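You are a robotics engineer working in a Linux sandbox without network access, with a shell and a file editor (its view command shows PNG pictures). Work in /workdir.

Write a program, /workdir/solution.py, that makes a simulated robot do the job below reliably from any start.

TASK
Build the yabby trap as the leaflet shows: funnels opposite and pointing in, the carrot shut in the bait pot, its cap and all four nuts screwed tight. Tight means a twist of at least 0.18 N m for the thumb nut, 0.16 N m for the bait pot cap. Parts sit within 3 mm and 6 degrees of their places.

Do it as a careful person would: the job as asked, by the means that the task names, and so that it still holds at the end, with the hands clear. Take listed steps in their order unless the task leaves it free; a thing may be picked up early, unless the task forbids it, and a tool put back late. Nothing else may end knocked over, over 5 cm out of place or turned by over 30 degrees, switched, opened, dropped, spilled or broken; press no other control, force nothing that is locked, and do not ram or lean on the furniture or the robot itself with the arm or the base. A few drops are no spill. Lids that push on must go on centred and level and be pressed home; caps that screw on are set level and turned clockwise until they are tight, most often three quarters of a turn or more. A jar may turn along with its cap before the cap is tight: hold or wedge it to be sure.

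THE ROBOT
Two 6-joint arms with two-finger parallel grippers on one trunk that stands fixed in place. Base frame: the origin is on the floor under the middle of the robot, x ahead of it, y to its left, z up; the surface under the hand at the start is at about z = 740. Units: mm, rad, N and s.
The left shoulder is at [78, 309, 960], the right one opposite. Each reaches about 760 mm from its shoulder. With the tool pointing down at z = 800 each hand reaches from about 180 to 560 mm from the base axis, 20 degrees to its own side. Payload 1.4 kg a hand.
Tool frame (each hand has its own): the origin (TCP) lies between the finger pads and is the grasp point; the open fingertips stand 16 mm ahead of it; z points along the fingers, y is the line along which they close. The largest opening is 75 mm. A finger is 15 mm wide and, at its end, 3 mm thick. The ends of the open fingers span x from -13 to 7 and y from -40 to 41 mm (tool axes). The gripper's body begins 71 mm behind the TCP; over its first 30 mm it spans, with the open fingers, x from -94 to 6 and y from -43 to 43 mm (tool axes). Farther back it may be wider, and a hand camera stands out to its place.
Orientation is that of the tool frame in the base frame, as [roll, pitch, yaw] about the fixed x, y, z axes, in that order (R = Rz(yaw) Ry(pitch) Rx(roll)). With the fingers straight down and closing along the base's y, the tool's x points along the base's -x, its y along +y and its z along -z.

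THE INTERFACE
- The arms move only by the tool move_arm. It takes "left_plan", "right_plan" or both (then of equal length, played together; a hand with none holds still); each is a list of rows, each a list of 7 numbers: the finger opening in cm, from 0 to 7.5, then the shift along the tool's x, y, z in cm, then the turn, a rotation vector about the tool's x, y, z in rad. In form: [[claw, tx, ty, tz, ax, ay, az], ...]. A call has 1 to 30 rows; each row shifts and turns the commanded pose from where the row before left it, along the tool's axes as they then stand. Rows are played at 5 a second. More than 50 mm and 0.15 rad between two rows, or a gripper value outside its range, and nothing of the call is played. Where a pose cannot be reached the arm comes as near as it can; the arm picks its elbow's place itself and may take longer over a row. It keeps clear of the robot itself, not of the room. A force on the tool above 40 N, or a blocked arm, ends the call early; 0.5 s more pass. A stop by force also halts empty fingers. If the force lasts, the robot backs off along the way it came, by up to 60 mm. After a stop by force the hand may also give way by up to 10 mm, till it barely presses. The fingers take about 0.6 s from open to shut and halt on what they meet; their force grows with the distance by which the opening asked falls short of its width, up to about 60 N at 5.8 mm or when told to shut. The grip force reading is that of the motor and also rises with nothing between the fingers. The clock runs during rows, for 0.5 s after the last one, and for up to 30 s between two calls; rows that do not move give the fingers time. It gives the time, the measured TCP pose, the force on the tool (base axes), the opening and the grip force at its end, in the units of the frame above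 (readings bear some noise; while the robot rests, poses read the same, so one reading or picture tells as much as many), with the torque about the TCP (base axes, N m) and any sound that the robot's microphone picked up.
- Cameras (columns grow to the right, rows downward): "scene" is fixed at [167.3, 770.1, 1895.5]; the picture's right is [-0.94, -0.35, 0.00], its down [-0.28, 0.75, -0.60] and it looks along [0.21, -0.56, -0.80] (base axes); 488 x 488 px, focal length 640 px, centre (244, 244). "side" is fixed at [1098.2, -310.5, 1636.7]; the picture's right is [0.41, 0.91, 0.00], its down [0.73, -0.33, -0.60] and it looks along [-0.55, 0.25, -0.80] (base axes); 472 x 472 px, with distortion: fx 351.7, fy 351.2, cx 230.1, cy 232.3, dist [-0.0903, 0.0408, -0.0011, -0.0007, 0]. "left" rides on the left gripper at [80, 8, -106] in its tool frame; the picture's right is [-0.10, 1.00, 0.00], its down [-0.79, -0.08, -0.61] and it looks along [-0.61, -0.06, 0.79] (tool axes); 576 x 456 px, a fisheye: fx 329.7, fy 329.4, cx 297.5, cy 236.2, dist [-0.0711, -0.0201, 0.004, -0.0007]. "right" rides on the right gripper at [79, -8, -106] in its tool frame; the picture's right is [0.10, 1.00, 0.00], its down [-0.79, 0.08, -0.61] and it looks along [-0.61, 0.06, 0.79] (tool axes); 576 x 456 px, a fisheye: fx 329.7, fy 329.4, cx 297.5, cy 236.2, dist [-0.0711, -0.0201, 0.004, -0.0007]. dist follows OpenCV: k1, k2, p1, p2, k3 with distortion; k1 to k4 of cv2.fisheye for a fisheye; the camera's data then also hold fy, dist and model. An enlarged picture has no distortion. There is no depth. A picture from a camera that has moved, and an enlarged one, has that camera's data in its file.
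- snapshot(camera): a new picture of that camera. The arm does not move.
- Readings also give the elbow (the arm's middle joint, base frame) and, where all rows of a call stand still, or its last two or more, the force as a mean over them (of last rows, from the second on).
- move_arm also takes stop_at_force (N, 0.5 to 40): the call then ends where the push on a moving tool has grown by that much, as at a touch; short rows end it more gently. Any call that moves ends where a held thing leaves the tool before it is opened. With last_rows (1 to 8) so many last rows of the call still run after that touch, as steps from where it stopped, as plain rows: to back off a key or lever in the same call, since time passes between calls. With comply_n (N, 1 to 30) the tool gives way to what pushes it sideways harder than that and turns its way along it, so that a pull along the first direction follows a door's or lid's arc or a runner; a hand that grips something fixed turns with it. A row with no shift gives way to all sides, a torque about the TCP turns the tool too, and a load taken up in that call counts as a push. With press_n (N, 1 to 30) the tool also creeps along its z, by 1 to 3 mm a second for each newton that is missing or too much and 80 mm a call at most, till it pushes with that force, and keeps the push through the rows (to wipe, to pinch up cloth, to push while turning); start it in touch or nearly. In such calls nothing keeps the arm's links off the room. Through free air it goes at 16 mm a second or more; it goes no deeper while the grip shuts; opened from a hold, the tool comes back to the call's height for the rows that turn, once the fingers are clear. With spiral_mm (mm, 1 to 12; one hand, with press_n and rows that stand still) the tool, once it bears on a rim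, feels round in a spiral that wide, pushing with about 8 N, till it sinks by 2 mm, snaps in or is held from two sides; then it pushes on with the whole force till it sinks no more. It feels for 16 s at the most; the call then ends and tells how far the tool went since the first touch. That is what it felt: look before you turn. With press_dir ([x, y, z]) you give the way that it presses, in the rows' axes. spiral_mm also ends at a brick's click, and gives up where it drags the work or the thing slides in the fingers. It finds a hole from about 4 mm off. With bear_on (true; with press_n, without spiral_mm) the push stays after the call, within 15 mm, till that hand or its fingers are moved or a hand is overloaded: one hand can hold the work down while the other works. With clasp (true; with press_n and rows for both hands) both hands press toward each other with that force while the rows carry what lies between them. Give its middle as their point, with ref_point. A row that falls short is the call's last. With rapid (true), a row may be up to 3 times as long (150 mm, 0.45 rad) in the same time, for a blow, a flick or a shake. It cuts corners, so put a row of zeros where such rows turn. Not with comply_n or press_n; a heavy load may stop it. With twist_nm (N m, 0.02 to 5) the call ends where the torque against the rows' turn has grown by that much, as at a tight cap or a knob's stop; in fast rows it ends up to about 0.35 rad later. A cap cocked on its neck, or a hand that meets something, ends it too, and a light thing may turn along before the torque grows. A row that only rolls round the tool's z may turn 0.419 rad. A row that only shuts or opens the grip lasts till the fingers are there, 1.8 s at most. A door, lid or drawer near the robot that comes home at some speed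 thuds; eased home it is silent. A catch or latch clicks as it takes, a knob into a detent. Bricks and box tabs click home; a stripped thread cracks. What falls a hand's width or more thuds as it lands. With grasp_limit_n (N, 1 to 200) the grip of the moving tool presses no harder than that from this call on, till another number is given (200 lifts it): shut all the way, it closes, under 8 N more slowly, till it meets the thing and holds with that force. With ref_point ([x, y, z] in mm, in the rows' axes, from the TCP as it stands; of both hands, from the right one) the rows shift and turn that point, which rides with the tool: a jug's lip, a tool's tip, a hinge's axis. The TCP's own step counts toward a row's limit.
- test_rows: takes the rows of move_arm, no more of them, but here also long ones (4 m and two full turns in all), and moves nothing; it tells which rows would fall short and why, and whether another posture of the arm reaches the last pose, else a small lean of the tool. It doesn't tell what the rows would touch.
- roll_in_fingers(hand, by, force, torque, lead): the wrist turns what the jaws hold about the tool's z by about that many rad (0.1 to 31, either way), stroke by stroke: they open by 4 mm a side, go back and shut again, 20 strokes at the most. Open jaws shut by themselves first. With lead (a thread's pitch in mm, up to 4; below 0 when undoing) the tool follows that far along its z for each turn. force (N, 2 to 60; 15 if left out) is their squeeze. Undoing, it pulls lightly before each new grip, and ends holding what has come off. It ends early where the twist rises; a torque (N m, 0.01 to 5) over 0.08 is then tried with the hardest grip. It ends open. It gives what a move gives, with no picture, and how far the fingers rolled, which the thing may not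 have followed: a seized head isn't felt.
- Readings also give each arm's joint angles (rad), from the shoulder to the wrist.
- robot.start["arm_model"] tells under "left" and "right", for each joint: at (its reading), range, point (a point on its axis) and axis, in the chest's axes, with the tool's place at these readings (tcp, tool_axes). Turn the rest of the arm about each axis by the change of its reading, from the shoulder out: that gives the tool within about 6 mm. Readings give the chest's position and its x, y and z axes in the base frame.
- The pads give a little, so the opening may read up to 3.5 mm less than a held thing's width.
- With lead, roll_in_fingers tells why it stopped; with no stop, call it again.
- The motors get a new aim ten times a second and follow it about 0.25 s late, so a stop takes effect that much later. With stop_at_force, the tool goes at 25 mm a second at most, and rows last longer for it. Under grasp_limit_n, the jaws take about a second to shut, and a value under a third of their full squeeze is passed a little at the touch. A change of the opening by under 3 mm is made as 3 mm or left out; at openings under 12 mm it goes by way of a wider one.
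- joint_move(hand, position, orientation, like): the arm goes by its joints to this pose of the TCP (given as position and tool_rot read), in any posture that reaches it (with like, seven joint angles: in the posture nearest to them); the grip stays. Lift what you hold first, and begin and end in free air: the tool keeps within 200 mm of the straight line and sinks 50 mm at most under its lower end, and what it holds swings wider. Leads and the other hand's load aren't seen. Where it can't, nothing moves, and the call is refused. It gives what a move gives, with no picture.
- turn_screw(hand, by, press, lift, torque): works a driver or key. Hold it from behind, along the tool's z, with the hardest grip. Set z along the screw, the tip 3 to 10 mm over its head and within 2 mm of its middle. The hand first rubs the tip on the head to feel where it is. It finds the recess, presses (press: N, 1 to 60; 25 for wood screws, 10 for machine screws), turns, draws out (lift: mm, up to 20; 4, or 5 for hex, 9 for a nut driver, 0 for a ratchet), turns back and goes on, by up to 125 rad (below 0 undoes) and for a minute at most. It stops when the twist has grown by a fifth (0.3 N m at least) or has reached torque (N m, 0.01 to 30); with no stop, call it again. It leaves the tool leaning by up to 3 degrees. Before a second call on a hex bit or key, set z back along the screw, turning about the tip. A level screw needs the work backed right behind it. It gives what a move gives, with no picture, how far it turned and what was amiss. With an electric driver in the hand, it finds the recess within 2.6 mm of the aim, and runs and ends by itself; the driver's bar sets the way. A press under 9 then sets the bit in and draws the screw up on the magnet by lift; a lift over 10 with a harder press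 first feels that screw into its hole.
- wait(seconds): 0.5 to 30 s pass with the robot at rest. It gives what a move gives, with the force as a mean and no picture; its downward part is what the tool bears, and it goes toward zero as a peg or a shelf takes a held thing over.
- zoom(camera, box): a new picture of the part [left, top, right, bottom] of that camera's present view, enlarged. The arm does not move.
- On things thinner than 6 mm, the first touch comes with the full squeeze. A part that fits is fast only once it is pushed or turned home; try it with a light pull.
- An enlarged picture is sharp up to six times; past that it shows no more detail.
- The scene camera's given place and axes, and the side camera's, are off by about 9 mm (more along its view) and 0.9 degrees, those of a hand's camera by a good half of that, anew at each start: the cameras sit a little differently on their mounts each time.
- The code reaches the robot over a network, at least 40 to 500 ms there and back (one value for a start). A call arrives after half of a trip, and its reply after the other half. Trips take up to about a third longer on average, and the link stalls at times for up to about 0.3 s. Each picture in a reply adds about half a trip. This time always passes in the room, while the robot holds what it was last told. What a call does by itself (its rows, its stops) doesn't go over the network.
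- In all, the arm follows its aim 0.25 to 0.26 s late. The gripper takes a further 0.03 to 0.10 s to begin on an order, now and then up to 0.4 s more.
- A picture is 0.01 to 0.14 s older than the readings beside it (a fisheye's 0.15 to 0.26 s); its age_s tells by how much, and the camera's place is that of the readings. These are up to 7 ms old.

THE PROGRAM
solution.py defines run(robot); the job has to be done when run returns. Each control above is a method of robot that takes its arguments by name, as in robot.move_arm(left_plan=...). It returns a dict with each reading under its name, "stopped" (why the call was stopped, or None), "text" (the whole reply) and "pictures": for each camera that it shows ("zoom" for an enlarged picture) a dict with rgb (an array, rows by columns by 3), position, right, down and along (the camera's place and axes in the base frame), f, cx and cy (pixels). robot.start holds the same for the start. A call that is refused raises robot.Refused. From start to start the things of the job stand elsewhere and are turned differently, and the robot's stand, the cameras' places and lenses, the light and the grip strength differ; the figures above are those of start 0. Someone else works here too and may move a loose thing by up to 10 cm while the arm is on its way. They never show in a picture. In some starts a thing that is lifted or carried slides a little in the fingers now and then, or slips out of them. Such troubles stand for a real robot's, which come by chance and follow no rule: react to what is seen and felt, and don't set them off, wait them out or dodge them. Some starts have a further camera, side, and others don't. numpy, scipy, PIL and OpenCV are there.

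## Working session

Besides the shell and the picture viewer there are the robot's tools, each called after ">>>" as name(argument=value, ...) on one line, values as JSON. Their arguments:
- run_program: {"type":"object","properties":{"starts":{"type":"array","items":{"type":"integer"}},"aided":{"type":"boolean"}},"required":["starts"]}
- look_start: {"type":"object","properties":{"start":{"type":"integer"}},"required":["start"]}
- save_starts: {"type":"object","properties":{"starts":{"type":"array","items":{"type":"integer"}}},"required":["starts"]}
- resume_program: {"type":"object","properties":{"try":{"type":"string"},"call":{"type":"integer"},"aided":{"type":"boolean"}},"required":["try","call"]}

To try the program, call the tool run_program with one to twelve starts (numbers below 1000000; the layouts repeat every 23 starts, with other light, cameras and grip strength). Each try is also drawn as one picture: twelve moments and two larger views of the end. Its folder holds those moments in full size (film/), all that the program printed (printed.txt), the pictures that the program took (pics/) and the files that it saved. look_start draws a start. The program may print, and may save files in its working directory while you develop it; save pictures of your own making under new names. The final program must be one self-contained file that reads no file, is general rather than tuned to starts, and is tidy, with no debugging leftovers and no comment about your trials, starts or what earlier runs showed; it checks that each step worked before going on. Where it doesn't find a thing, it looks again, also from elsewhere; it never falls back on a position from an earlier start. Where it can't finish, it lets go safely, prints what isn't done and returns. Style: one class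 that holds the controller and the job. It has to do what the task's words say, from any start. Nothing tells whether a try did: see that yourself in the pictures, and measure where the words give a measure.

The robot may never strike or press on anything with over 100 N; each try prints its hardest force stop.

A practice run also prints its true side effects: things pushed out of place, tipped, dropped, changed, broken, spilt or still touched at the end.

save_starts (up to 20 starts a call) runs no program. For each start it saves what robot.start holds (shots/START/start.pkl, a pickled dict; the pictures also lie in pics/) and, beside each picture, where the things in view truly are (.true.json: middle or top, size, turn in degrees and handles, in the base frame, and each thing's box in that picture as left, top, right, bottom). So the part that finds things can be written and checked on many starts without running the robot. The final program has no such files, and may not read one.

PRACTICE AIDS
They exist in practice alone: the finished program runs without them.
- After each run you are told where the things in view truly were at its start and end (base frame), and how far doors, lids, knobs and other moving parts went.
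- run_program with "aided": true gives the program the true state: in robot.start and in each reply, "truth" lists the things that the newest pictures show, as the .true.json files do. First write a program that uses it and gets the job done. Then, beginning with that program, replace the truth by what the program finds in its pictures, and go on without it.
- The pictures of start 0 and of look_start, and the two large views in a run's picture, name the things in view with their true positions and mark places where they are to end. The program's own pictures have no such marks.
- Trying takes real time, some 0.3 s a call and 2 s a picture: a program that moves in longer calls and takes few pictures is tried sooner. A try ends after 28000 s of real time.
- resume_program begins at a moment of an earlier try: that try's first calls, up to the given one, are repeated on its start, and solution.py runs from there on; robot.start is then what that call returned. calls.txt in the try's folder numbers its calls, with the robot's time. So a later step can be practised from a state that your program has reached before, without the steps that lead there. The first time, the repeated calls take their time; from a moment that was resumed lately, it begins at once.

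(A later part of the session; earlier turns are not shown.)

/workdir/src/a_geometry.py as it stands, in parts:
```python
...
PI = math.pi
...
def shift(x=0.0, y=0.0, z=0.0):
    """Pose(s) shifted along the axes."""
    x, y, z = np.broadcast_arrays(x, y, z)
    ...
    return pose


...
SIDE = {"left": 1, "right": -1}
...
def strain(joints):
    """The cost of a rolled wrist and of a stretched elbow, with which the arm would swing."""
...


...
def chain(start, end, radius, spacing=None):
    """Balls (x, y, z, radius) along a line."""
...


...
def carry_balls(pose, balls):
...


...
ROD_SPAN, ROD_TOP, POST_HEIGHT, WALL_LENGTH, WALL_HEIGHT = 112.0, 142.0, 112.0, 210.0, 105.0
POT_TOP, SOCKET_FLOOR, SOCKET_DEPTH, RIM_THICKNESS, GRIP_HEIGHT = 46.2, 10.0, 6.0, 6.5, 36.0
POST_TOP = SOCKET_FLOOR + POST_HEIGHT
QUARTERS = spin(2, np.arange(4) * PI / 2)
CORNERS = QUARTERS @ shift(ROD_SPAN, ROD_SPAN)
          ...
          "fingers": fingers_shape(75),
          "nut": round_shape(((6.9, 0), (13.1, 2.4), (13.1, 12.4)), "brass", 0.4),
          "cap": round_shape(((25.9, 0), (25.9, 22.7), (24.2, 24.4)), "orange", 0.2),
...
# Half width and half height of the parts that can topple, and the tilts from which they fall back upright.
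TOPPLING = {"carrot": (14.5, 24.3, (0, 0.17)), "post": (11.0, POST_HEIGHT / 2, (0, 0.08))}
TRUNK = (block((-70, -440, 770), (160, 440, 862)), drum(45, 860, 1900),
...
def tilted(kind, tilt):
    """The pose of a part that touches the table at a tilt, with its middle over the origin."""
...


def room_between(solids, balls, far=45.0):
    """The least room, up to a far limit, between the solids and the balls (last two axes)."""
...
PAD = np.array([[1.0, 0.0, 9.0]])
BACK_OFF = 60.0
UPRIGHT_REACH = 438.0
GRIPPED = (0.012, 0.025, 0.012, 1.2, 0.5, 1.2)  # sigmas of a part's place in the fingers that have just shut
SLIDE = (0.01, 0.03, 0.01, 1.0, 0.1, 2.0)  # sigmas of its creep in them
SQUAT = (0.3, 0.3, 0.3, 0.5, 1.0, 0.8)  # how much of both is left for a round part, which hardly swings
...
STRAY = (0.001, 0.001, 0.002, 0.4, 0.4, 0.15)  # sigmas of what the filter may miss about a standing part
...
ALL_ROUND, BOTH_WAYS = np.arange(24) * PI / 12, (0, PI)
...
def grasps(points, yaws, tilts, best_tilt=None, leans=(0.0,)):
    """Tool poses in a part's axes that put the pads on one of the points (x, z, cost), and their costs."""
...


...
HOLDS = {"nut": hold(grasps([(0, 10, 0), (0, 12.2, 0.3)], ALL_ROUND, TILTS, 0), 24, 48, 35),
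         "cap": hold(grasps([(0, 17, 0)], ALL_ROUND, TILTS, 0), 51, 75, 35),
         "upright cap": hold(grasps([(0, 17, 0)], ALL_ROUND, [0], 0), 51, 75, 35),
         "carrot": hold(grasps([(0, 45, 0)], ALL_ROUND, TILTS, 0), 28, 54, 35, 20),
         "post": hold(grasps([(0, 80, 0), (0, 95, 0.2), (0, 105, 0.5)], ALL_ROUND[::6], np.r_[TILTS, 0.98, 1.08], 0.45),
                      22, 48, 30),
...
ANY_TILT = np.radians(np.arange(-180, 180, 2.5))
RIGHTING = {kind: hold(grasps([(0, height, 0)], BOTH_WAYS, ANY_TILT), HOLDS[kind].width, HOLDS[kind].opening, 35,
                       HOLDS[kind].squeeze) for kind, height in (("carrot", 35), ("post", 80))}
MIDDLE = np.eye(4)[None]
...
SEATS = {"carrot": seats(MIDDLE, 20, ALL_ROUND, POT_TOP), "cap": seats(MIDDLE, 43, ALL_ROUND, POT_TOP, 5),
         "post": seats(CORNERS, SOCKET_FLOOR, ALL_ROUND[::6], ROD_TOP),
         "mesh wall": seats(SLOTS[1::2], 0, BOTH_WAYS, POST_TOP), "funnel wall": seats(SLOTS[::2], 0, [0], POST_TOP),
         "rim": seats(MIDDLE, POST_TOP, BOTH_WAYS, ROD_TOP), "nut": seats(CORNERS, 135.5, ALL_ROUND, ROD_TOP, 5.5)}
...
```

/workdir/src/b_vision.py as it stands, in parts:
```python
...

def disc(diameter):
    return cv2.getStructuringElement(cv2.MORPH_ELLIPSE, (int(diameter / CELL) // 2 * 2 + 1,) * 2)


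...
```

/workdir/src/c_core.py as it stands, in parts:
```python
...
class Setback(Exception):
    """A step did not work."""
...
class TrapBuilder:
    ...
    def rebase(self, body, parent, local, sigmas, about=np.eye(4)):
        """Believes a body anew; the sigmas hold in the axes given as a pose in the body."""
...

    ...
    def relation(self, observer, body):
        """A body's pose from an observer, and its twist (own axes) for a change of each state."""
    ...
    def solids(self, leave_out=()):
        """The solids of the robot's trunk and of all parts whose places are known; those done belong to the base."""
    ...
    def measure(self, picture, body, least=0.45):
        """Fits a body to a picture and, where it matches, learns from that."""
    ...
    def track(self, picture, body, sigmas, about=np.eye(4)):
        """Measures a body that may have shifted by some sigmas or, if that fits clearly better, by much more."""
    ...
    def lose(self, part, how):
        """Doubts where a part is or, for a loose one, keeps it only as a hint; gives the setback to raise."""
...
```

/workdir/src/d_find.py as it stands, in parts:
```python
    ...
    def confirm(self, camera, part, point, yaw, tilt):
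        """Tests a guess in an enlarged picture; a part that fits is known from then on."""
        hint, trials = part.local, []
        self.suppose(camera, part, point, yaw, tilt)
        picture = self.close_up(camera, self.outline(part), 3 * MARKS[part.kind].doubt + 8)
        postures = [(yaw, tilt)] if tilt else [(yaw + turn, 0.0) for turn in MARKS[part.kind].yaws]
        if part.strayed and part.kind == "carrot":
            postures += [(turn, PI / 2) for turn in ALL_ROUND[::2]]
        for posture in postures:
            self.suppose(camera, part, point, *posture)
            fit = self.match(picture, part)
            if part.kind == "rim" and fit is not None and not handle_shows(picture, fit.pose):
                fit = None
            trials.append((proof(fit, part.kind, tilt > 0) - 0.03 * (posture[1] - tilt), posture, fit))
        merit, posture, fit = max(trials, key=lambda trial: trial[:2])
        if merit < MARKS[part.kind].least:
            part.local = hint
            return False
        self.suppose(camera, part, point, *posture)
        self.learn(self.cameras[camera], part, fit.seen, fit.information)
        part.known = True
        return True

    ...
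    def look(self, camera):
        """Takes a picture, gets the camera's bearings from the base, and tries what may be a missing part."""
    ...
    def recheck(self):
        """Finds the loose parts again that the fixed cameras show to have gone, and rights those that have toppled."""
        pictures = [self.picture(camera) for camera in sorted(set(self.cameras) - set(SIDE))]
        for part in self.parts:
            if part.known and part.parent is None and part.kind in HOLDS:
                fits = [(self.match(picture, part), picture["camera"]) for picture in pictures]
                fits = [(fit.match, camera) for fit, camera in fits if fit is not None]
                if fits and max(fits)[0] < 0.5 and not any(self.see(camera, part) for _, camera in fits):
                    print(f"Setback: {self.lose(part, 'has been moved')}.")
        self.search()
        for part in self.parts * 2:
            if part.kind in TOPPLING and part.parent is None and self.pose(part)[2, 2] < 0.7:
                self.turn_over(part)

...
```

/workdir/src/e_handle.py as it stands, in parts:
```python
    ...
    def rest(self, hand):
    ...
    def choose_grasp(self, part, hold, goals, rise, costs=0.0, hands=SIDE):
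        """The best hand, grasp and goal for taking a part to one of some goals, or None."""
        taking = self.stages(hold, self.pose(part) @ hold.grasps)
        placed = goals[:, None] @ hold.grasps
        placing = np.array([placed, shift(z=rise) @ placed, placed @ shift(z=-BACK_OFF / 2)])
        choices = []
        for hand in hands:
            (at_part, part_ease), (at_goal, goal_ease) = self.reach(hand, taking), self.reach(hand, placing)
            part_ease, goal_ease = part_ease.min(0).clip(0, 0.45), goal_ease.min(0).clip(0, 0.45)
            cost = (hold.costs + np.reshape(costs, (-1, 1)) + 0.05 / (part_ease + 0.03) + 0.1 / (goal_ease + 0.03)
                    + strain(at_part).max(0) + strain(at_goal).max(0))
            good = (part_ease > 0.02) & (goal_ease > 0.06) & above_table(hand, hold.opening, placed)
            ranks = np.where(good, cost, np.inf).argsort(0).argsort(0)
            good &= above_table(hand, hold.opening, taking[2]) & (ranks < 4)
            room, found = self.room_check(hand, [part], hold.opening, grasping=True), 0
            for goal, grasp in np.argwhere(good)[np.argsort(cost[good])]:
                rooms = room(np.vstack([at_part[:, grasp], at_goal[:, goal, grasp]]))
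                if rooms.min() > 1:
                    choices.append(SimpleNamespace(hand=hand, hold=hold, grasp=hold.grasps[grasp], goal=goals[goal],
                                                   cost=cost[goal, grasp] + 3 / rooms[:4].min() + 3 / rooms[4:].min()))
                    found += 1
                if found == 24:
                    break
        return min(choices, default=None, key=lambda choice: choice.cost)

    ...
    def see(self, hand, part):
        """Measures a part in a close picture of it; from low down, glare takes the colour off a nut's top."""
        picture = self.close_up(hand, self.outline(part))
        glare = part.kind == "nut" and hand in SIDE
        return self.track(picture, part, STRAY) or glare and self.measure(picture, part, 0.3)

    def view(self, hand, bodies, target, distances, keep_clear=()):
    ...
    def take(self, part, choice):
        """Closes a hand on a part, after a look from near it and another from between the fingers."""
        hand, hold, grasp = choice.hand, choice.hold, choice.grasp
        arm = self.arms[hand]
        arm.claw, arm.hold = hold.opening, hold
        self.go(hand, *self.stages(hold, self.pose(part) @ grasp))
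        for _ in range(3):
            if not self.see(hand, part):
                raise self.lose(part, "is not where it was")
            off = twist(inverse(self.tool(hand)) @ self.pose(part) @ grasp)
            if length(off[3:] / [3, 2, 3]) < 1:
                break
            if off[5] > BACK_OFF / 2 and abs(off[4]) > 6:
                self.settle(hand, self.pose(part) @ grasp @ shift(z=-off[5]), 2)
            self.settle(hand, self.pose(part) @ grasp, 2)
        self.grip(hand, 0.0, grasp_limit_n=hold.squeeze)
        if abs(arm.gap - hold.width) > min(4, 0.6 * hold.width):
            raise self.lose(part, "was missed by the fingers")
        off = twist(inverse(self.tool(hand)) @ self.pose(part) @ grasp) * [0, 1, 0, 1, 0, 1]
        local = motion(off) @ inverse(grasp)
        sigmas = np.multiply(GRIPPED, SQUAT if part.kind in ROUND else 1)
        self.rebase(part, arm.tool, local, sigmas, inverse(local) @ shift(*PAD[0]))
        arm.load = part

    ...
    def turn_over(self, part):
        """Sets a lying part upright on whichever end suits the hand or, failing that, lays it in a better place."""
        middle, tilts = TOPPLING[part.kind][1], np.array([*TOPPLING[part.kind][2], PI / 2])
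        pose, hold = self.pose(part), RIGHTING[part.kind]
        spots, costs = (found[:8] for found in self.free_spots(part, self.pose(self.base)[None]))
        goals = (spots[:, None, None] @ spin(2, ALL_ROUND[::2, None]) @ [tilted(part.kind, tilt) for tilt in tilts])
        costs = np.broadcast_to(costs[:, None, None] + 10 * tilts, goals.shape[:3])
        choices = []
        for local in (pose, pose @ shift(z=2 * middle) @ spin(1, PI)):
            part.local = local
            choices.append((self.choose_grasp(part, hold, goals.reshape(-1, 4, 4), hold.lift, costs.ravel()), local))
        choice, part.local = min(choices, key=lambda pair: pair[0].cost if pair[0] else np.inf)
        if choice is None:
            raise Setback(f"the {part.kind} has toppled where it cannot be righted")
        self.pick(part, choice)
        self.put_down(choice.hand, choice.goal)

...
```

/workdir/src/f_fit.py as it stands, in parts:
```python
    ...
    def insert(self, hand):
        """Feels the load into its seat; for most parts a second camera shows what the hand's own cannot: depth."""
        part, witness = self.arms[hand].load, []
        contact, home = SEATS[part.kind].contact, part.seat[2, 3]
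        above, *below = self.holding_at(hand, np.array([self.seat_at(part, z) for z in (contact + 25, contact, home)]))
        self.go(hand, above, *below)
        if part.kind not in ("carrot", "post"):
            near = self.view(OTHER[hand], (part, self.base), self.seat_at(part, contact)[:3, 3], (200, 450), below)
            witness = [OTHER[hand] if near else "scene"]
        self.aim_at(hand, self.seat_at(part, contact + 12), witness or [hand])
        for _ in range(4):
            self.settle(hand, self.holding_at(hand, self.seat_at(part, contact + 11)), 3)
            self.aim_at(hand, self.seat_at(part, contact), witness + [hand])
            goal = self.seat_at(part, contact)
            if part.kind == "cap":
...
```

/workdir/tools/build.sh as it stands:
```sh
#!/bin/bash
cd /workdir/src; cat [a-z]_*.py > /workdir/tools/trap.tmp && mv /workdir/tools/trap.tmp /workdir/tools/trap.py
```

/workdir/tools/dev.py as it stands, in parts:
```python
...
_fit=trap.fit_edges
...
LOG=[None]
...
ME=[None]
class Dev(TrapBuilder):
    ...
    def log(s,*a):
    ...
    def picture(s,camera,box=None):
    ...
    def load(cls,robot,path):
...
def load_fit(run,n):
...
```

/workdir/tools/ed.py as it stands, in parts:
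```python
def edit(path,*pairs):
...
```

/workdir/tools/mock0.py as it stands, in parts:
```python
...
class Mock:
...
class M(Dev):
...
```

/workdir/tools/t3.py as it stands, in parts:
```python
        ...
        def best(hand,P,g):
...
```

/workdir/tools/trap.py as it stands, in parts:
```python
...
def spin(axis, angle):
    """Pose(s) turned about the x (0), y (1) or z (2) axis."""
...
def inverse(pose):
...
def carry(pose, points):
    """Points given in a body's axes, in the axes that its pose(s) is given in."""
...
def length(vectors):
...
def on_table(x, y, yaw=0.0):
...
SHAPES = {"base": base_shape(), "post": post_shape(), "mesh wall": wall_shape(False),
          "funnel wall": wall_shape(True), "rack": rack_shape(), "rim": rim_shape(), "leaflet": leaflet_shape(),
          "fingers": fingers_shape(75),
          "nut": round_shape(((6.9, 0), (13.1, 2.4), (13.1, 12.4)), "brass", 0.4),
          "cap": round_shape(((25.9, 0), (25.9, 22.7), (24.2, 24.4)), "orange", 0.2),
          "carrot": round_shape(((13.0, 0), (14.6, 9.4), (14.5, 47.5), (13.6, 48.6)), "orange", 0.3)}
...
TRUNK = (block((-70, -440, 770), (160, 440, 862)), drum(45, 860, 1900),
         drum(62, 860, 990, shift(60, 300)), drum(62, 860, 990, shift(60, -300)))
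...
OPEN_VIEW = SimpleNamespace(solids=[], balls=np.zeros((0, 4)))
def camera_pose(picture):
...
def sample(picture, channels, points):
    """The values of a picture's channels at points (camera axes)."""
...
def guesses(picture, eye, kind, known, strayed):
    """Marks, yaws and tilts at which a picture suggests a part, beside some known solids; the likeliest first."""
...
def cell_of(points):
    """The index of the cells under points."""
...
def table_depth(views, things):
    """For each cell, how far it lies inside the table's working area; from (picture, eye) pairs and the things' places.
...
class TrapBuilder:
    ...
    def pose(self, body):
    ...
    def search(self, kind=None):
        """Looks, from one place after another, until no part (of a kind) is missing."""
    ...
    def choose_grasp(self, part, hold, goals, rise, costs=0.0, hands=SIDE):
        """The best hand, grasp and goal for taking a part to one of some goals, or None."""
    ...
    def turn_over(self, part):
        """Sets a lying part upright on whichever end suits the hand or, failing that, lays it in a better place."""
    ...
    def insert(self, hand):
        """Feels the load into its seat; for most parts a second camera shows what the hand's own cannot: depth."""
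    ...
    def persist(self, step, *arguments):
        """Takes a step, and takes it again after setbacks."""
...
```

View /workdir/v/z.png

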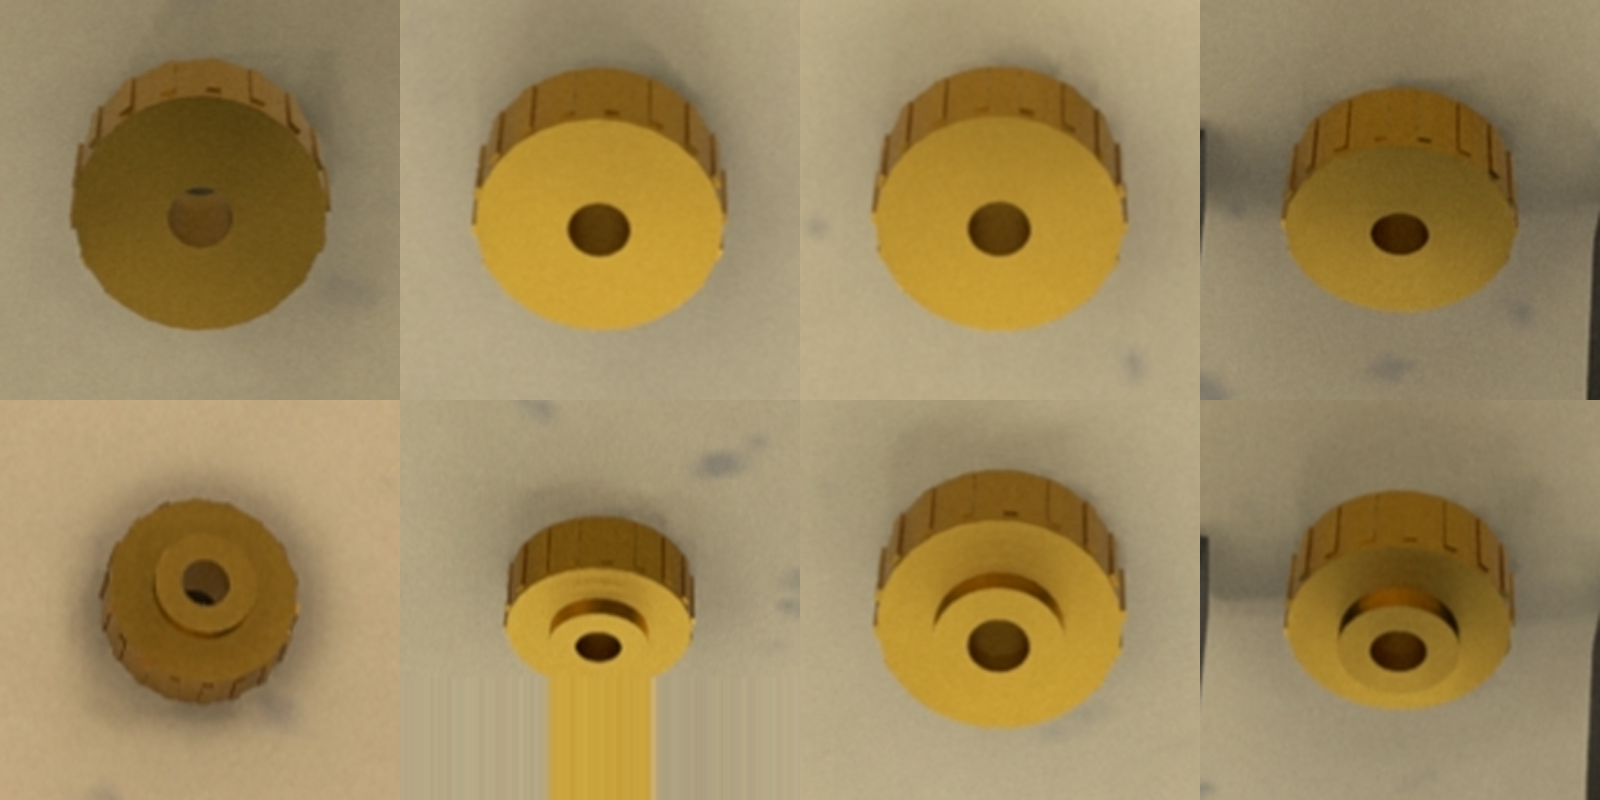

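```bash
cd /workdir; cat tools/ed.py; cat tools/mockall.sh; sed -n 1,200p tools/mock.py | cut -c1-200; ls runs | tail -32 | tr '\n' ' '; sed -n 8,35p src/b_vision.py
```

```text
def edit(path,*pairs):
    p='/workdir/src/'+path if '/' not in path else path; s=open(p).read()
    for a,b in zip(pairs[::2],pairs[1::2]):
        assert s.count(a)==1,(path,s.count(a),a)
        s=s.replace(a,b)
    open(p,'w').write(s)
#!/bin/bash
cd /workdir; tools/build.sh; export OMP_NUM_THREADS=1 OPENBLAS_NUM_THREADS=1
python3 tools/mock0.py 0 1 2 3 4 5 6 7 8 9 10 > /tmp/ma.txt 2>&1 &  python3 tools/mock0.py 11 12 13 14 15 16 17 18 19 20 21 22 > /tmp/mb.txt 2>&1; wait
cat /tmp/ma.txt /tmp/mb.txt | uniq | grep -v "hand_over funnel.*P(200 30\|trap is built\|draw_rim" | sed 's/ 740 y/ y/; s/ t0)//; s/set_aside//; s/ -> P(/>/; s/calls.*//' | tr -s ' \n' ' ' | sed 's/LAYOUT/\n/g'
043_start343 044_start341 045_start341 046_start341 047_start341 048_start341 049_start338 050_start344 050_start347 050_start350 050_start351 050_start352 050_start353 050_start354 050_start355 050_start356 050_start357 050_start358 050_start359 051_start352 052_start360 052_start361 052_start364 052_start365 052_start366 052_start368 052_start369 052_start370 052_start371 052_start372 052_start373 052_start374 def camera_pose(picture):
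    pose = shift(*picture["position"])
    left, _, right = np.linalg.svd(np.array([picture["right"], picture["down"], picture["along"]]).T)
    pose[:3, :3] = left @ right
    return pose


def project(picture, points):
    """Pixels (column, row) of points given in the camera's axes."""
    aside = length(points[..., :2]) + 1e-9
    angle = np.arctan2(aside, points[..., 2])
    terms = picture.get("dist")
    if picture.get("model") == "fisheye":
        angle = np.minimum(angle, 1.5)
        radius = angle * np.polyval([*terms[::-1], 1], angle ** 2)
    else:
        radius = np.tan(np.minimum(angle, 1.45))
        if terms is not None:
            square = np.minimum(radius ** 2, 1.2)
            radius = radius * (1 + terms[0] * square + terms[1] * square ** 2)
    focal = [picture["f"], picture.get("fy", picture["f"])]
    return points[..., :2] * (radius / aside)[..., None] * focal + [picture["cx"] - 0.5, picture["cy"] - 0.5]


def in_picture(picture, points, border=3):
    rows, columns = picture["rgb"].shape[:2]
    pixels = project(picture, points)
    inside = (pixels > border).all(-1) & (pixels < [columns - 1 - border, rows - 1 - border]).all(-1)sed: can't read tools/mock.py: No such file or directory
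```

```bash
cd /workdir; cat tools/mock0.py | cut -c1-220; cat > /tmp/hub.py <<'E'
import sys,glob,pickle,json,os; sys.path.insert(0,'/workdir/tools')
from dev import *
def hub(picture,nut,lo=4.75,hi=9.1):
    x,y=inverse(nut)[:2,3]
    spokes=carry(nut@spin(2,math.atan2(y,x)+np.linspace(-1.1,1.1,25)),[(r,0,12.4) for r in np.arange(lo,hi,0.25)])
    shade=np.log(sample(picture,cv2.GaussianBlur(picture['rgb'].astype(np.float32),(0,0),1),spokes)+30)
    return np.median(length(shade[:,3:]-shade[:,:-3]).max(1))
if __name__=='__main__':
    out=[]
    for run in sorted(glob.glob('/workdir/runs/0[345]*')):
        if not os.path.exists(run+'/log.txt'): continue
        for l in open(run+'/log.txt'):
            m=re.search(r'fit (\d+) (left|right) nut match (\S+)',l)
            if not m or float(m[3])<.45 or not os.path.exists(f'{run}/fits/{m[1]}.pkl'): continue
            try: d=pickle.load(open(f'{run}/fits/{m[1]}.pkl','rb'))
            except Exception as e: continue
            if d['world'][2,3]>741 or d['fit'].surprise>6 or length(d['fit'].pose[:3,3])>230: continue
            d=load_fit(run,m[1]); p=d['pic']
            if p.get('model')=='fisheye': continue
            e=inverse(d['fit'].pose)[:3,3]
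            out.append((hub(p,d['fit'].pose),os.path.basename(run),int(m[1]),round(length(e)),round(np.degrees(np.arccos(e[2]/length(e)))),float(m[3])))
    out.sort(reverse=True); print(len(out)); [print(o) for o in out[:25]]; print(np.percentile([o[0] for o in out],[10,50,90,99])*100)
    pickle.dump(out,open('/tmp/hub.pkl','wb'))
E
time python3 /tmp/hub.py
```

```text
"""kinematic stand-in: runs the job's planning on the layouts"""
import sys,pickle,json; sys.path.insert(0,'/workdir/tools')
from dev import *
def truth_of(n):
    T=[]
    for c in ('scene','side','left','right'):
        try:
            for t in json.load(open(f'/workdir/shots/{n}/pics/000_{c}.true.json'))['things']:
                if not any(u['name']==t['name'] and u['centre']==t['centre'] for u in T): T.append(t)
        except FileNotFoundError: pass
    return T
class Mock:
    class Refused(Exception): pass
    def __init__(s,n):
        s.n=n; s.start=pickle.load(open(f'/workdir/shots/{n}/start.pkl','rb'))
        s.start['truth']=truth_of(n); s.r=dict(s.start); s.P={}; s.strokes=0
        for h in SIDE:
            r,p,y=s.r[h+'_tool_rot']; s.P[h]=shift(*s.r[h+'_position'])@spin(2,y)@spin(1,p)@spin(0,r)
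        s.mount={h:inverse(s.P[h])@camera_pose(s.start['pictures'][h]) for h in SIDE}; s.r['text']=''
    def rep(s):
        for h in SIDE:
            a=s.P[h]; s.r[h+'_position']=a[:3,3].tolist(); s.r[h+'_tool_rot']=[math.atan2(a[2,1],a[2,2]),-math.asin(a[2,0]),heading(a)]
        s.r['stopped']=None; return dict(s.r)
    def move_arm(s,left_plan=None,right_plan=None,**k):
        for h,pl in (('left',left_plan),('right',right_plan)):
            for r in pl or []:
                m=3 if k.get('rapid') else 1
                assert length(r[1:4])<5*m and length(r[4:])<.15*m and 0<=r[0]<=7.5,r
                s.P[h]=s.P[h]@motion(np.r_[r[4:],np.array(r[1:4])*10]); s.r[h+'_finger_gap']=r[0]*10 or ME[0].arms[h].hold.width; s.r['time']+=.2
        s.r['time']+=.5; r=s.rep()
        if 'twist_nm' in k:
            s.strokes+=1
            if s.strokes%3==0: r['stopped']='the torque grew'
        return r
    def joint_move(s,hand,position,orientation,**k):
        s.P[hand]=shift(*position)@spin(2,orientation[2])@spin(1,orientation[1])@spin(0,orientation[0]); return s.rep()
    def wait(s,**k): return s.rep()
    def snapshot(s,camera):
        p=dict(s.start['pictures'].get(camera,s.start['pictures']['scene']))
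        if camera in SIDE:
            C=s.P[camera]@s.mount[camera]; p.update(position=C[:3,3],right=C[:3,0],down=C[:3,1],along=C[:3,2])
        return dict(pictures={camera:p})
    def zoom(s,camera,box): return dict(pictures=dict(zoom=s.snapshot(camera)['pictures'][camera]))
trap.FRICTION_LAG[:]=0
class M(Dev):
    dump=False; saving=False; jitter=0
    def measure(s,picture,body,least=.45): return True
    def recheck(s): pass
    def track(s,*a): return True
    def stands_twist(s,hand,t): return True
    def height_over_seat(s,part): return 0
    def is_caught(s,hand): return True
    def lower(s,hand,goal): s.slide(hand,s.holding_at(hand,goal))
    def wiggle(s,hand,goal,radius,swing=0,harder=0,turn=0,**k):
        if turn: s.turn(hand,goal,inverse(s.arms[hand].load.local),(0,turn)); return
        s.slide(hand,s.holding_at(hand,shift(z=0 if harder or s.arms[hand].load.kind=='cap' else -8)@goal)); return s.misses(s.arms[hand].load,goal)
    def holding(s,hand,joints): return np.zeros(6)
    def follow(s,hand,path,*a,**k):
        if not k.get('free',True) and (s.arms[hand].load is None or s.arms[hand].load.seat is None or s.arms[hand].load.kind=='cap'): k['push']=0
        m=np.minimum(np.array(path)-LOWEST,HIGHEST-np.array(path)).min()
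        if m<-.02: s.log('LIMIT %.2f'%m); print('  limit %.2f'%m,[f.name for f in traceback.extract_stack()[-7:-1] if f.name!='method'])
        return super().follow(hand,path,*a,**k)
    def survey(s):
        T=s.robot.start['truth']; w=[t for t in T if t['name']=='mesh wall']; f=[t for t in T if t['name']=='funnel wall']
        yaw=np.radians(w[0]['yaw']); w.sort(key=lambda t:-length(np.subtract(t['centre'],f[0]['centre'])))
        s.rebase(s.rack,None,on_table(*w[0]['centre'][:2],yaw)@shift(0,81),np.ones(6)*1e-3); s.rack.known=True; s.fill_rack()
        p=dict(s.robot.start['pictures']['scene']); s.views=[(p,camera_pose(p))]; s.find_leaflet()
        for t in T:
            k=KIND.get(t['name'])
            if k is None or 'wall' in k: continue
            p=s.missing(k)[0]; yaw=np.radians(t['yaw']); yaw=wrap(yaw,PI/2) if k=='base' else yaw
            s.rebase(p,None,on_table(*t['centre'][:2],yaw),np.ones(6)*1e-3); p.known=True
        x,y=CELLS[...,0],CELLS[...,1]
        trap.bare_table=lambda *a:((np.minimum(np.minimum(x-185,np.minimum(y+(490 if s.robot.n%23 in(3,9) else 590),700-y)),700-x) if s.robot.n%23!=22 else np.minimum(np.minimum((x+y-183)/1.414,(1150-x-y)),970-x+y))>0,x>
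        s.table_depth=table_depth([(0,0)]*6,np.vstack([s.outline(p) for p in s.parts if p is not s.leaflet]))
for name in ('set_aside','draw_rim_nearer','haul'):
    def f(s,*a,name=name,**k):
        b=brief(a[0]); r=getattr(Dev,name)(s,*a,**k); print('  ',name,b,'->',brief(s.pose(a[0])),r if r is False else ''); return r
    f.__name__=name; setattr(M,name,f)
if __name__=='__main__':
    for n in sys.argv[1:]:
        os.makedirs('/tmp/mock'+n,exist_ok=True); os.chdir('/tmp/mock'+n); LOG[0]=None
        print('LAYOUT',n); t=time.time(); s=M(Mock(int(n)))
        try: s.build()
        except Exception: traceback.print_exc(file=sys.stdout)
        print('  calls',s.ncall,'sim %.0f cpu %.0f'%(s.reply['time'],time.time()-t),flush=True)
1145
(np.float32(0.19481094), '043_start338', 840, 140, 74, 0.46)
(np.float32(0.1879572), '043_start338', 841, 141, 75, 0.47)
(np.float32(0.16829921), '049_start338', 839, 140, 75, 0.45)
(np.float32(0.10340913), '039_start324', 825, 151, 62, 0.89)
(np.float32(0.09832867), '043_start332', 808, 144, 33, 0.88)
(np.float32(0.095322944), '050_start351', 135, 134, 30, 0.89)
(np.float32(0.093940094), '050_start358', 654, 151, 32, 0.83)
(np.float32(0.09243431), '049_start338', 841, 138, 75, 0.54)
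(np.float32(0.09188233), '043_start339', 681, 142, 34, 0.88)
(np.float32(0.09151235), '039_start319', 881, 142, 36, 0.89)
(np.float32(0.08891243), '043_start339', 886, 142, 81, 0.7)
(np.float32(0.088729486), '043_start332', 664, 144, 33, 0.86)
(np.float32(0.08779743), '043_start334', 470, 145, 32, 0.86)
(np.float32(0.08730079), '043_start332', 809, 144, 33, 0.87)
(np.float32(0.08674319), '043_start339', 885, 142, 81, 0.7)
(np.float32(0.08541528), '039_start319', 219, 143, 36, 0.83)
(np.float32(0.08499995), '041_start346', 740, 143, 34, 0.86)
(np.float32(0.08464898), '034_start300', 159, 148, 30, 0.88)
(np.float32(0.08460083), '034_start299', 597, 145, 32, 0.88)
(np.float32(0.08435876), '039_start320', 291, 153, 32, 0.88)
(np.float32(0.084279954), '041_start329', 134, 152, 33, 0.87)
(np.float32(0.083086), '034_start300', 187, 147, 33, 0.84)
(np.float32(0.08252569), '041_start329', 710, 153, 33, 0.87)
(np.float32(0.08201676), '039_start319', 222, 195, 24, 0.81)
(np.float32(0.08185139), '043_start339', 128, 141, 33, 0.85)
[1.1 3.4 6.3 8.8]
real	0m13.532s
user	0m5.587s
sys	0m0.358s
```

```bash
cd /workdir; cat > /tmp/hub2.py <<'E'
import sys; sys.path.insert(0,'/tmp')
from hub import *
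def spokes_of(picture,nut):
    x,y=inverse(nut)[:2,3]
    spokes=carry(nut@spin(2,math.atan2(y,x)+np.linspace(-1.2,1.2,81)),[(r,0,12.4) for r in np.arange(4.0,10.6,0.25)])
    return sample(picture,picture['rgb'].astype(np.float32),spokes)
def pos(run,name):
    j=json.load(open(f'/workdir/runs/{run}/pics/{name}.json')); p=dict(j,rgb=cv2.imread(f'/workdir/runs/{run}/pics/{name}.png')[...,::-1].copy())
    eye=camera_pose(p); best=None
    for g in guesses(p,eye,'nut',[],True)[:3]:
        f=trap._fit(p,SHAPES['nut'],inverse(eye)@on_table(*g[0][:2]),np.diag(np.square([.02,.02,1e-3,5,5,8])),OPEN_VIEW) if False else dev_fit(p,SHAPES['nut'],inverse(eye)@on_table(*g[0][:2]),np.diag(np.square([.02,.02,1e-3,5,5,8])),OPEN_VIEW)
        if f and (best is None or f.match>best.match): best=f
    return p,best
import dev; dev_fit=dev._fit
if __name__=='__main__':
    P=[]
    for n in ('827_zoom','832_zoom','839_zoom','841_zoom'):
        p,f=pos('052_start374',n)
        if f: print(n,f.match,hub(p,f.pose)); P.append(spokes_of(p,f.pose))
    N=[]
    for o in pickle.load(open('/tmp/hub.pkl','rb')):
        d=load_fit('/workdir/runs/'+o[1],o[2]); N.append((o,spokes_of(d['pic'],d['fit'].pose)))
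    pickle.dump((P,N),open('/tmp/hub2.pkl','wb'))
E
python3 /tmp/hub2.py; cat > /tmp/hub3.py <<'E'
import pickle,cv2,numpy as np
P,N=pickle.load(open('/tmp/hub2.pkl','rb'))
def score(s):
    s=cv2.GaussianBlur(np.log(s[:,3:22]+30),(0,0),sigmaX=.7,sigmaY=4)
    bend=np.linalg.norm(s[:,:-6]-2*s[:,3:-3]+s[:,6:],axis=-1)
    return np.median(bend.max(1))
def score2(s):
    s=cv2.GaussianBlur(np.log(s[:,3:22]+30),(0,0),sigmaX=.7,sigmaY=4)
    return np.median(np.linalg.norm(s[:,3:]-s[:,:-3],axis=-1).max(1))
for f in (score,score2):
    print('pos',[round(float(f(p)),3) for p in P]); n=sorted([(round(float(f(s)),3),o[1:]) for o,s in N],reverse=True); [print(' ',x) for x in n[:9]]; print(np.percentile([x[0] for x in n],[50,90,99]))
ims=[cv2.resize(np.clip(s[...,::-1],0,255).astype(np.uint8),(108,243),interpolation=cv2.INTER_NEAREST) for s in P+[s for o,s in sorted(N,key=lambda x:-score(x[1]))[:10]]]
cv2.imwrite('/workdir/v/z.png',np.hstack(ims))
E
python3 /tmp/hub3.py
```

```text
827_zoom 0.8715080892829159 0.3899398
832_zoom 0.8253471505658944 0.71346277
839_zoom 0.8142115463626123 0.9448958
841_zoom 0.8710899785346606 0.31912318
pos [1.035, 0.903, 1.159, 0.431]
  (0.158, ('043_start338', 840, 140, 74, 0.46))
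  (0.151, ('043_start338', 841, 141, 75, 0.47))
  (0.141, ('050_start351', 135, 134, 30, 0.89))
  (0.135, ('041_start328', 105, 150, 34, 0.87))
  (0.129, ('043_start332', 809, 144, 33, 0.87))
  (0.124, ('041_start346', 740, 143, 34, 0.86))
  (0.122, ('043_start332', 808, 144, 33, 0.88))
  (0.121, ('043_start334', 1026, 145, 32, 0.87))
  (0.121, ('034_start300', 187, 147, 33, 0.84))
[0.039 0.075 0.114]
pos [0.639, 0.924, 1.011, 0.422]
  (0.321, ('043_start338', 840, 140, 74, 0.46))
  (0.311, ('043_start338', 841, 141, 75, 0.47))
  (0.135, ('043_start339', 886, 142, 81, 0.7))
  (0.13, ('043_start339', 885, 142, 81, 0.7))
  (0.103, ('049_start338', 841, 138, 75, 0.54))
  (0.101, ('039_start324', 825, 151, 62, 0.89))
  (0.086, ('043_start339', 887, 142, 81, 0.73))
  (0.086, ('041_start328', 105, 150, 34, 0.87))
  (0.085, ('050_start351', 135, 134, 30, 0.89))
[0.029  0.053  0.0818]
```

View /workdir/v/z.png

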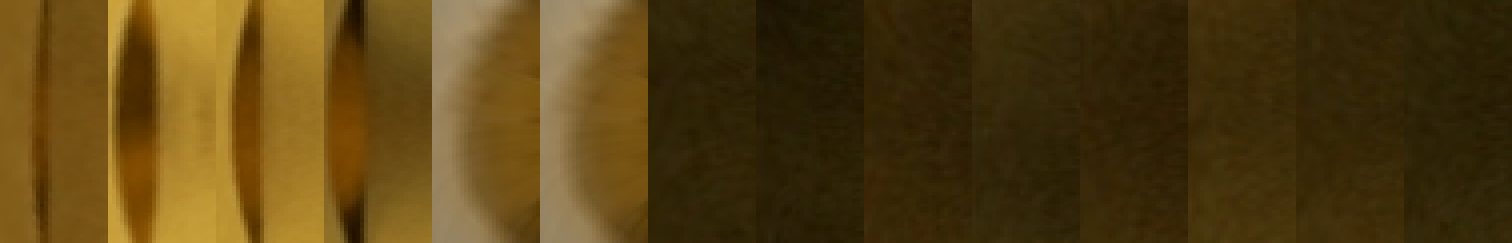

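```bash
cd /workdir; cp -r src /tmp/src_052; sed -n 55,69p src/c_core.py; sed -n 184,189p src/a_geometry.py; python3 - <<'E'
import sys; sys.path.insert(0,'/workdir/tools')
from ed import edit
edit('a_geometry.py',
'''POST_TOP = SOCKET_FLOOR + POST_HEIGHT
''','''POST_TOP, NUT_HEIGHT = SOCKET_FLOOR + POST_HEIGHT, 12.4
''',
'''(13.1, 2.4), (13.1, 12.4))''','''(13.1, 2.4), (13.1, NUT_HEIGHT))''',
'''TOPPLING = {"carrot": (14.5, 24.3, (0, 0.17)), "post": (11.0, POST_HEIGHT / 2, (0, 0.08))}''',
'''TOPPLING = {"carrot": (14.5, 24.3, (0, 0.17)), "post": (11.0, POST_HEIGHT / 2, (0, 0.08)),
            "nut": (13.1, NUT_HEIGHT / 2, (0.15, 0.35))}''',
'''BACK_OFF = 60.0
''','''BACK_OFF = 60.0
# The lines of sight from between the pads to the hand's camera, on a part and backed off from it.
SIGHT = np.vstack([chain(PAD[0], (80, 0, -106 - back), 6)[3:] for back in (0, BACK_OFF)])
''',
'''RIGHTING = {kind: hold(grasps([(0, height, 0)], BOTH_WAYS, ANY_TILT), HOLDS[kind].width, HOLDS[kind].opening, 35,
                       HOLDS[kind].squeeze) for kind, height in (("carrot", 35), ("post", 80))}''',
'''RIGHTING = {kind: hold(grasps([(0, height, 0) for height in heights], BOTH_WAYS, ANY_TILT), HOLDS[kind].width,
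                       HOLDS[kind].opening, 35, HOLDS[kind].squeeze)
            for kind, heights in (("carrot", [35]), ("post", [80]), ("nut", [0, NUT_HEIGHT]))}''')
edit('b_vision.py',
'''def disc(diameter):''','''def hub_shows(picture, nut):
    """Whether the top of a nut at a pose (camera axes) has the step of the hub, which belongs underneath."""
    x, y, z = inverse(nut)[:3, 3]
    bearings = spin(2, math.atan2(y, x) + np.linspace(-1.2, 1.2, 81))
    spokes = carry(nut @ bearings, [(radius, 0, NUT_HEIGHT) for radius in np.arange(4.75, 9.3, 0.25)])
    shade = np.log(sample(picture, picture["rgb"], spokes) + 30.0)
    shade = cv2.GaussianBlur(shade, (0, 0), sigmaX=0.7, sigmaY=4)
    bends = length(shade[:, :-6] - 2 * shade[:, 3:-3] + shade[:, 6:])
    return z > 0.4 * math.hypot(x, y) and np.median(bends.max(1)) > 0.21


def disc(diameter):''')
edit('d_find.py',
'''        if part.strayed and part.kind == "carrot":''','''        if part.strayed and part.kind in ("carrot", "nut"):''',
'''        for part in self.parts * 2:''','''        for part in self.parts * 4:''')
edit('e_handle.py',
'''        choices = []
        for hand in hands:
''','''        blind, choices = room_between(self.solids([part]), carry_balls(taking[2], SIGHT)) < 0, []
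        for hand in hands:
''',
'''                    + strain(at_part).max(0) + strain(at_goal).max(0))''','''                    + strain(at_part).max(0) + strain(at_goal).max(0) + 6 * blind)''',
'''        glare = part.kind == "nut" and hand in SIDE
        return self.track(picture, part, STRAY) or glare and self.measure(picture, part, 0.3)
''','''        nut = part.kind == "nut" and hand in SIDE
        seen = self.track(picture, part, STRAY) or nut and self.measure(picture, part, 0.3)
        if seen and nut and part.strayed and self.pose(part)[2, 2] > 0.9:
            if hub_shows(picture, self.relation(self.cameras[hand], part)[0]):
                self.rebase(part, None, self.pose(part) @ tilted("nut", PI), [1e-4, 1e-4, 1e-4, 3, 3, 0.05])
                raise Setback("the nut lies upside down")
        return seen
''',
'''            if not self.see(hand, part):
                raise self.lose(part, "is not where it was")
            off''','''            if not self.see(hand, part):
                setback = self.lose(part, "is not where it was")
                self.look(hand)
                raise setback
            off''',
'''        """Sets a lying part upright on whichever end suits the hand or, failing that, lays it in a better place."""
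        middle, tilts = TOPPLING[part.kind][1], np.array([*TOPPLING[part.kind][2], PI / 2])
        pose, hold = self.pose(part), RIGHTING[part.kind]
''','''        """Sets a toppled part upright or, failing that, on its side in a better place.

        A post or the carrot may stand on whichever end suits the hand; a nut has to stand on its hub.
        """
        pose, hold, tilts = self.pose(part), RIGHTING[part.kind], np.array([*TOPPLING[part.kind][2], PI / 2])
        alike = [pose, pose @ tilted(part.kind, PI)]
        if part.kind == "nut":
            alike = pose @ spin(2, ALL_ROUND[:12 if pose[2, 2] < -0.7 else 1:2])
''',
'''        for local in (pose, pose @ shift(z=2 * middle) @ spin(1, PI)):''','''        for local in alike:''')
edit('f_fit.py',
'''        if part.kind not in ("carrot", "post"):''','''        if part.kind != "carrot":''')
E
tools/build.sh
cat > /tmp/mn.py <<'E'
"""mock: a finished trap and a nut that has fallen at random"""
import sys; sys.path.insert(0,'/workdir/tools')
from mock0 import *
import copy
n=int(sys.argv[1]); os.makedirs('/tmp/mockn%d'%n,exist_ok=True); os.chdir('/tmp/mockn%d'%n); LOG[0]=None
s=M(Mock(n)); s.persist(s.survey); s.persist(s.place_base)
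for kind in list(SEATS)[:-1]:
    while any(p.kind==kind and not p.done for p in s.parts): s.persist(s.mount,kind)
s.rest('left'); s.rest('right'); pickle.dump(s,open('/tmp/mockn%d.pkl'%n,'wb'))
E
export OMP_NUM_THREADS=1 OPENBLAS_NUM_THREADS=1; (python3 /tmp/mn.py 5 & python3 /tmp/mn.py 19; wait) 2>&1 | tail
```

```text
    def add(self, kind, parent, local, sigmas):
        """A new body; its parent is another body, a hand's name or, for the room, None."""
        self.bodies.append(Body(kind, parent, local, self.extend(sigmas)))
        return self.bodies[-1]

    def rebase(self, body, parent, local, sigmas, about=np.eye(4)):
        """Believes a body anew; the sigmas hold in the axes given as a pose in the body."""
        body.parent, body.local = parent, local
        self.covariance[body.index, :] = self.covariance[:, body.index] = 0
        self.loosen(body, sigmas, about)

    def loosen(self, body, sigmas, about=np.eye(4)):
        root = adjoint(about) * sigmas
        self.covariance[body.index, body.index] += root @ root.T

def chain(start, end, radius, spacing=None):
    """Balls (x, y, z, radius) along a line."""
    count = int(length(np.subtract(end, start)) / (spacing or radius)) + 2
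    return np.c_[np.linspace(start, end, count), np.full(count, radius)]


   set_aside nut@354,-55 -> P(420 -240 740 y-68 t0) 
   set_aside nut@420,-136 -> P(400 -340 740 y-9 t0) 
   haul base@602,49 -> P(325 -0 740 y0 t0) 
   set_aside cap@497,-134 -> P(400 -240 740 y7 t0) 
   haul base@301,7 -> P(325 -6 740 y-0 t0) 
   set_aside nut@543,-369 -> P(360 -300 740 y-62 t0) 
   haul rim@767,-253 -> P(607 -253 740 y-5 t0) 
   draw_rim_nearer rim@767,-253 -> P(607 -253 740 y-5 t0) 
```

```bash
cd /workdir; cat > /tmp/mn2.py <<'E'
import sys; sys.path.insert(0,'/workdir/tools')
from mock0 import *
import io
n=int(sys.argv[1]); os.chdir('/tmp/mockn%d'%n); LOG[0]=None; rng=np.random.default_rng(n+int(sys.argv[3]) if len(sys.argv)>3 else n)
for trial in range(int(sys.argv[2])):
    s=pickle.load(open('/tmp/mockn%d.pkl'%n,'rb')); ME[0]=s; nuts=[p for p in s.parts if p.kind=='nut']; nut=nuts[0]; B=s.pose(s.base)
    while True:
        x,y=rng.uniform(230,560),rng.uniform(-480,100)
        r=room_between(s.solids([nut])[len(TRUNK):],np.array([[x,y,752,13.]]),200)
        if r>1 and np.abs(carry(inverse(B),[(x,y,0)])[0,:2]).max()>140 and s.table_depth[cell_of(np.array([x,y,0]))]>0 and (trial%2 or np.abs(carry(inverse(B),[(x,y,0)])[0,:2]).max()<175): break
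    tilt=[0,PI/2,PI][trial%3]; yaw=rng.uniform(-PI,PI)
    s.rebase(nut,None,on_table(x,y,yaw)@tilted('nut',tilt),np.ones(6)*1e-3); steps=[]; t=time.process_time()
    try:
        with contextlib.redirect_stdout(io.StringIO()):
            for k in range(4):
                if s.pose(nut)[2,2]<.7: s.turn_over(nut); steps.append('%d,%d t%d'%(*s.pose(nut)[:2,3],np.degrees(np.arccos(s.pose(nut)[2,2]))))
            cs=[s.choose_grasp(nut,HOLDS['nut'],B@g,SEATS['nut'].rise) for g in SEATS['nut'].places]
        res=' '.join('-' if c is None else '%.1f'%c.cost for c in cs)
    except Setback as e: res='SETBACK %s'%e
    print('%d,%d gap %.0f tilt %.0f yaw %.0f'%(x,y,r,np.degrees(tilt),np.degrees(yaw)),steps,res,'cpu %.0f'%(time.process_time()-t),flush=True)
E
export OMP_NUM_THREADS=1 OPENBLAS_NUM_THREADS=1; (timeout 400 python3 /tmp/mn2.py 5 18 > /tmp/a.txt 2>&1 & timeout 400 python3 /tmp/mn2.py 19 18 > /tmp/b.txt 2>&1; wait); cat /tmp/a.txt /tmp/b.txt
```

```text
495,-11 gap 30 tilt 0 yaw 6 [] - - - - cpu 4
324,-448 gap 102 tilt 90 yaw -42 ['319,-440 t0'] 1.9 1.5 0.9 1.4 cpu 2
474,-88 gap 9 tilt 180 yaw 66 [] SETBACK the nut has toppled where it cannot be righted cpu 6
441,-417 gap 61 tilt 0 yaw 69 [] 1.9 1.5 1.0 1.4 cpu 0
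362,-159 gap 19 tilt 90 yaw -7 [] SETBACK the nut has toppled where it cannot be righted cpu 2
546,-295 gap 122 tilt 180 yaw -35 [] SETBACK the nut has toppled where it cannot be righted cpu 5
276,-174 gap 34 tilt 0 yaw -87 [] 2.7 2.6 2.5 2.6 cpu 5
392,-159 gap 19 tilt 90 yaw -142 [] SETBACK the nut has toppled where it cannot be righted cpu 1
489,65 gap 24 tilt 180 yaw -45 [] SETBACK the nut has toppled where it cannot be righted cpu 5
463,-281 gap 59 tilt 0 yaw 117 [] 1.9 1.5 1.0 1.4 cpu 0
244,-172 gap 32 tilt 90 yaw -8 ['299,-460 t0'] 1.9 1.5 1.0 1.4 cpu 2
504,-468 gap 139 tilt 180 yaw 20 [] SETBACK the nut has toppled where it cannot be righted cpu 5
476,74 gap 11 tilt 0 yaw -74 [] 7.7 7.4 7.8 - cpu 5
245,-470 gap 162 tilt 90 yaw -91 ['279,-499 t0'] 1.9 1.5 1.0 1.4 cpu 1
480,-2 gap 15 tilt 180 yaw -6 [] SETBACK the nut has toppled where it cannot be righted cpu 5
368,-263 gap 12 tilt 0 yaw -50 [] 1.9 1.5 1.0 1.4 cpu 1
474,-66 gap 9 tilt 90 yaw -112 [] SETBACK the nut has toppled where it cannot be righted cpu 1
339,-233 gap 8 tilt 180 yaw -41 [] SETBACK the nut has toppled where it cannot be righted cpu 5
487,-167 gap 36 tilt 0 yaw -68 [] 2.9 1.3 1.0 1.3 cpu 1
532,58 gap 49 tilt 90 yaw -23 [] SETBACK the nut has toppled where it cannot be righted cpu 1
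486,-167 gap 35 tilt 180 yaw -14 [] SETBACK the nut has toppled where it cannot be righted cpu 6
544,-266 gap 149 tilt 0 yaw 53 [] 1.8 1.5 1.4 1.4 cpu 0
394,-157 gap 11 tilt 90 yaw 3 [] SETBACK the nut has toppled where it cannot be righted cpu 1
242,-182 gap 35 tilt 180 yaw -145 [] SETBACK the nut has toppled where it cannot be righted cpu 5
473,-149 gap 14 tilt 0 yaw -19 [] 4.5 1.3 1.0 1.3 cpu 2
331,-191 gap 4 tilt 90 yaw 6 ['433,-240 t90', '438,-241 t0'] 1.8 1.5 0.9 1.4 cpu 3
490,24 gap 25 tilt 180 yaw 167 [] SETBACK the nut has toppled where it cannot be righted cpu 5
495,-302 gap 104 tilt 0 yaw 19 [] 1.8 1.5 1.0 1.4 cpu 0
497,53 gap 32 tilt 90 yaw 135 [] SETBACK the nut has toppled where it cannot be righted cpu 1
324,-366 gap 48 tilt 180 yaw -144 [] SETBACK the nut has toppled where it cannot be righted cpu 5
477,-83 gap 12 tilt 0 yaw 149 [] - 7.7 7.4 7.7 cpu 5
310,-458 gap 139 tilt 90 yaw 42 ['299,-460 t0'] 1.9 1.5 0.9 1.4 cpu 1
352,-167 gap 21 tilt 180 yaw -122 [] SETBACK the nut has toppled where it cannot be righted cpu 6
553,-186 gap 102 tilt 0 yaw 130 [] 1.8 1.6 1.2 1.5 cpu 0
492,19 gap 27 tilt 90 yaw 130 [] SETBACK the nut has toppled where it cannot be righted cpu 1
318,-273 gap 21 tilt 180 yaw -139 [] SETBACK the nut has toppled where it cannot be righted cpu 5
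```

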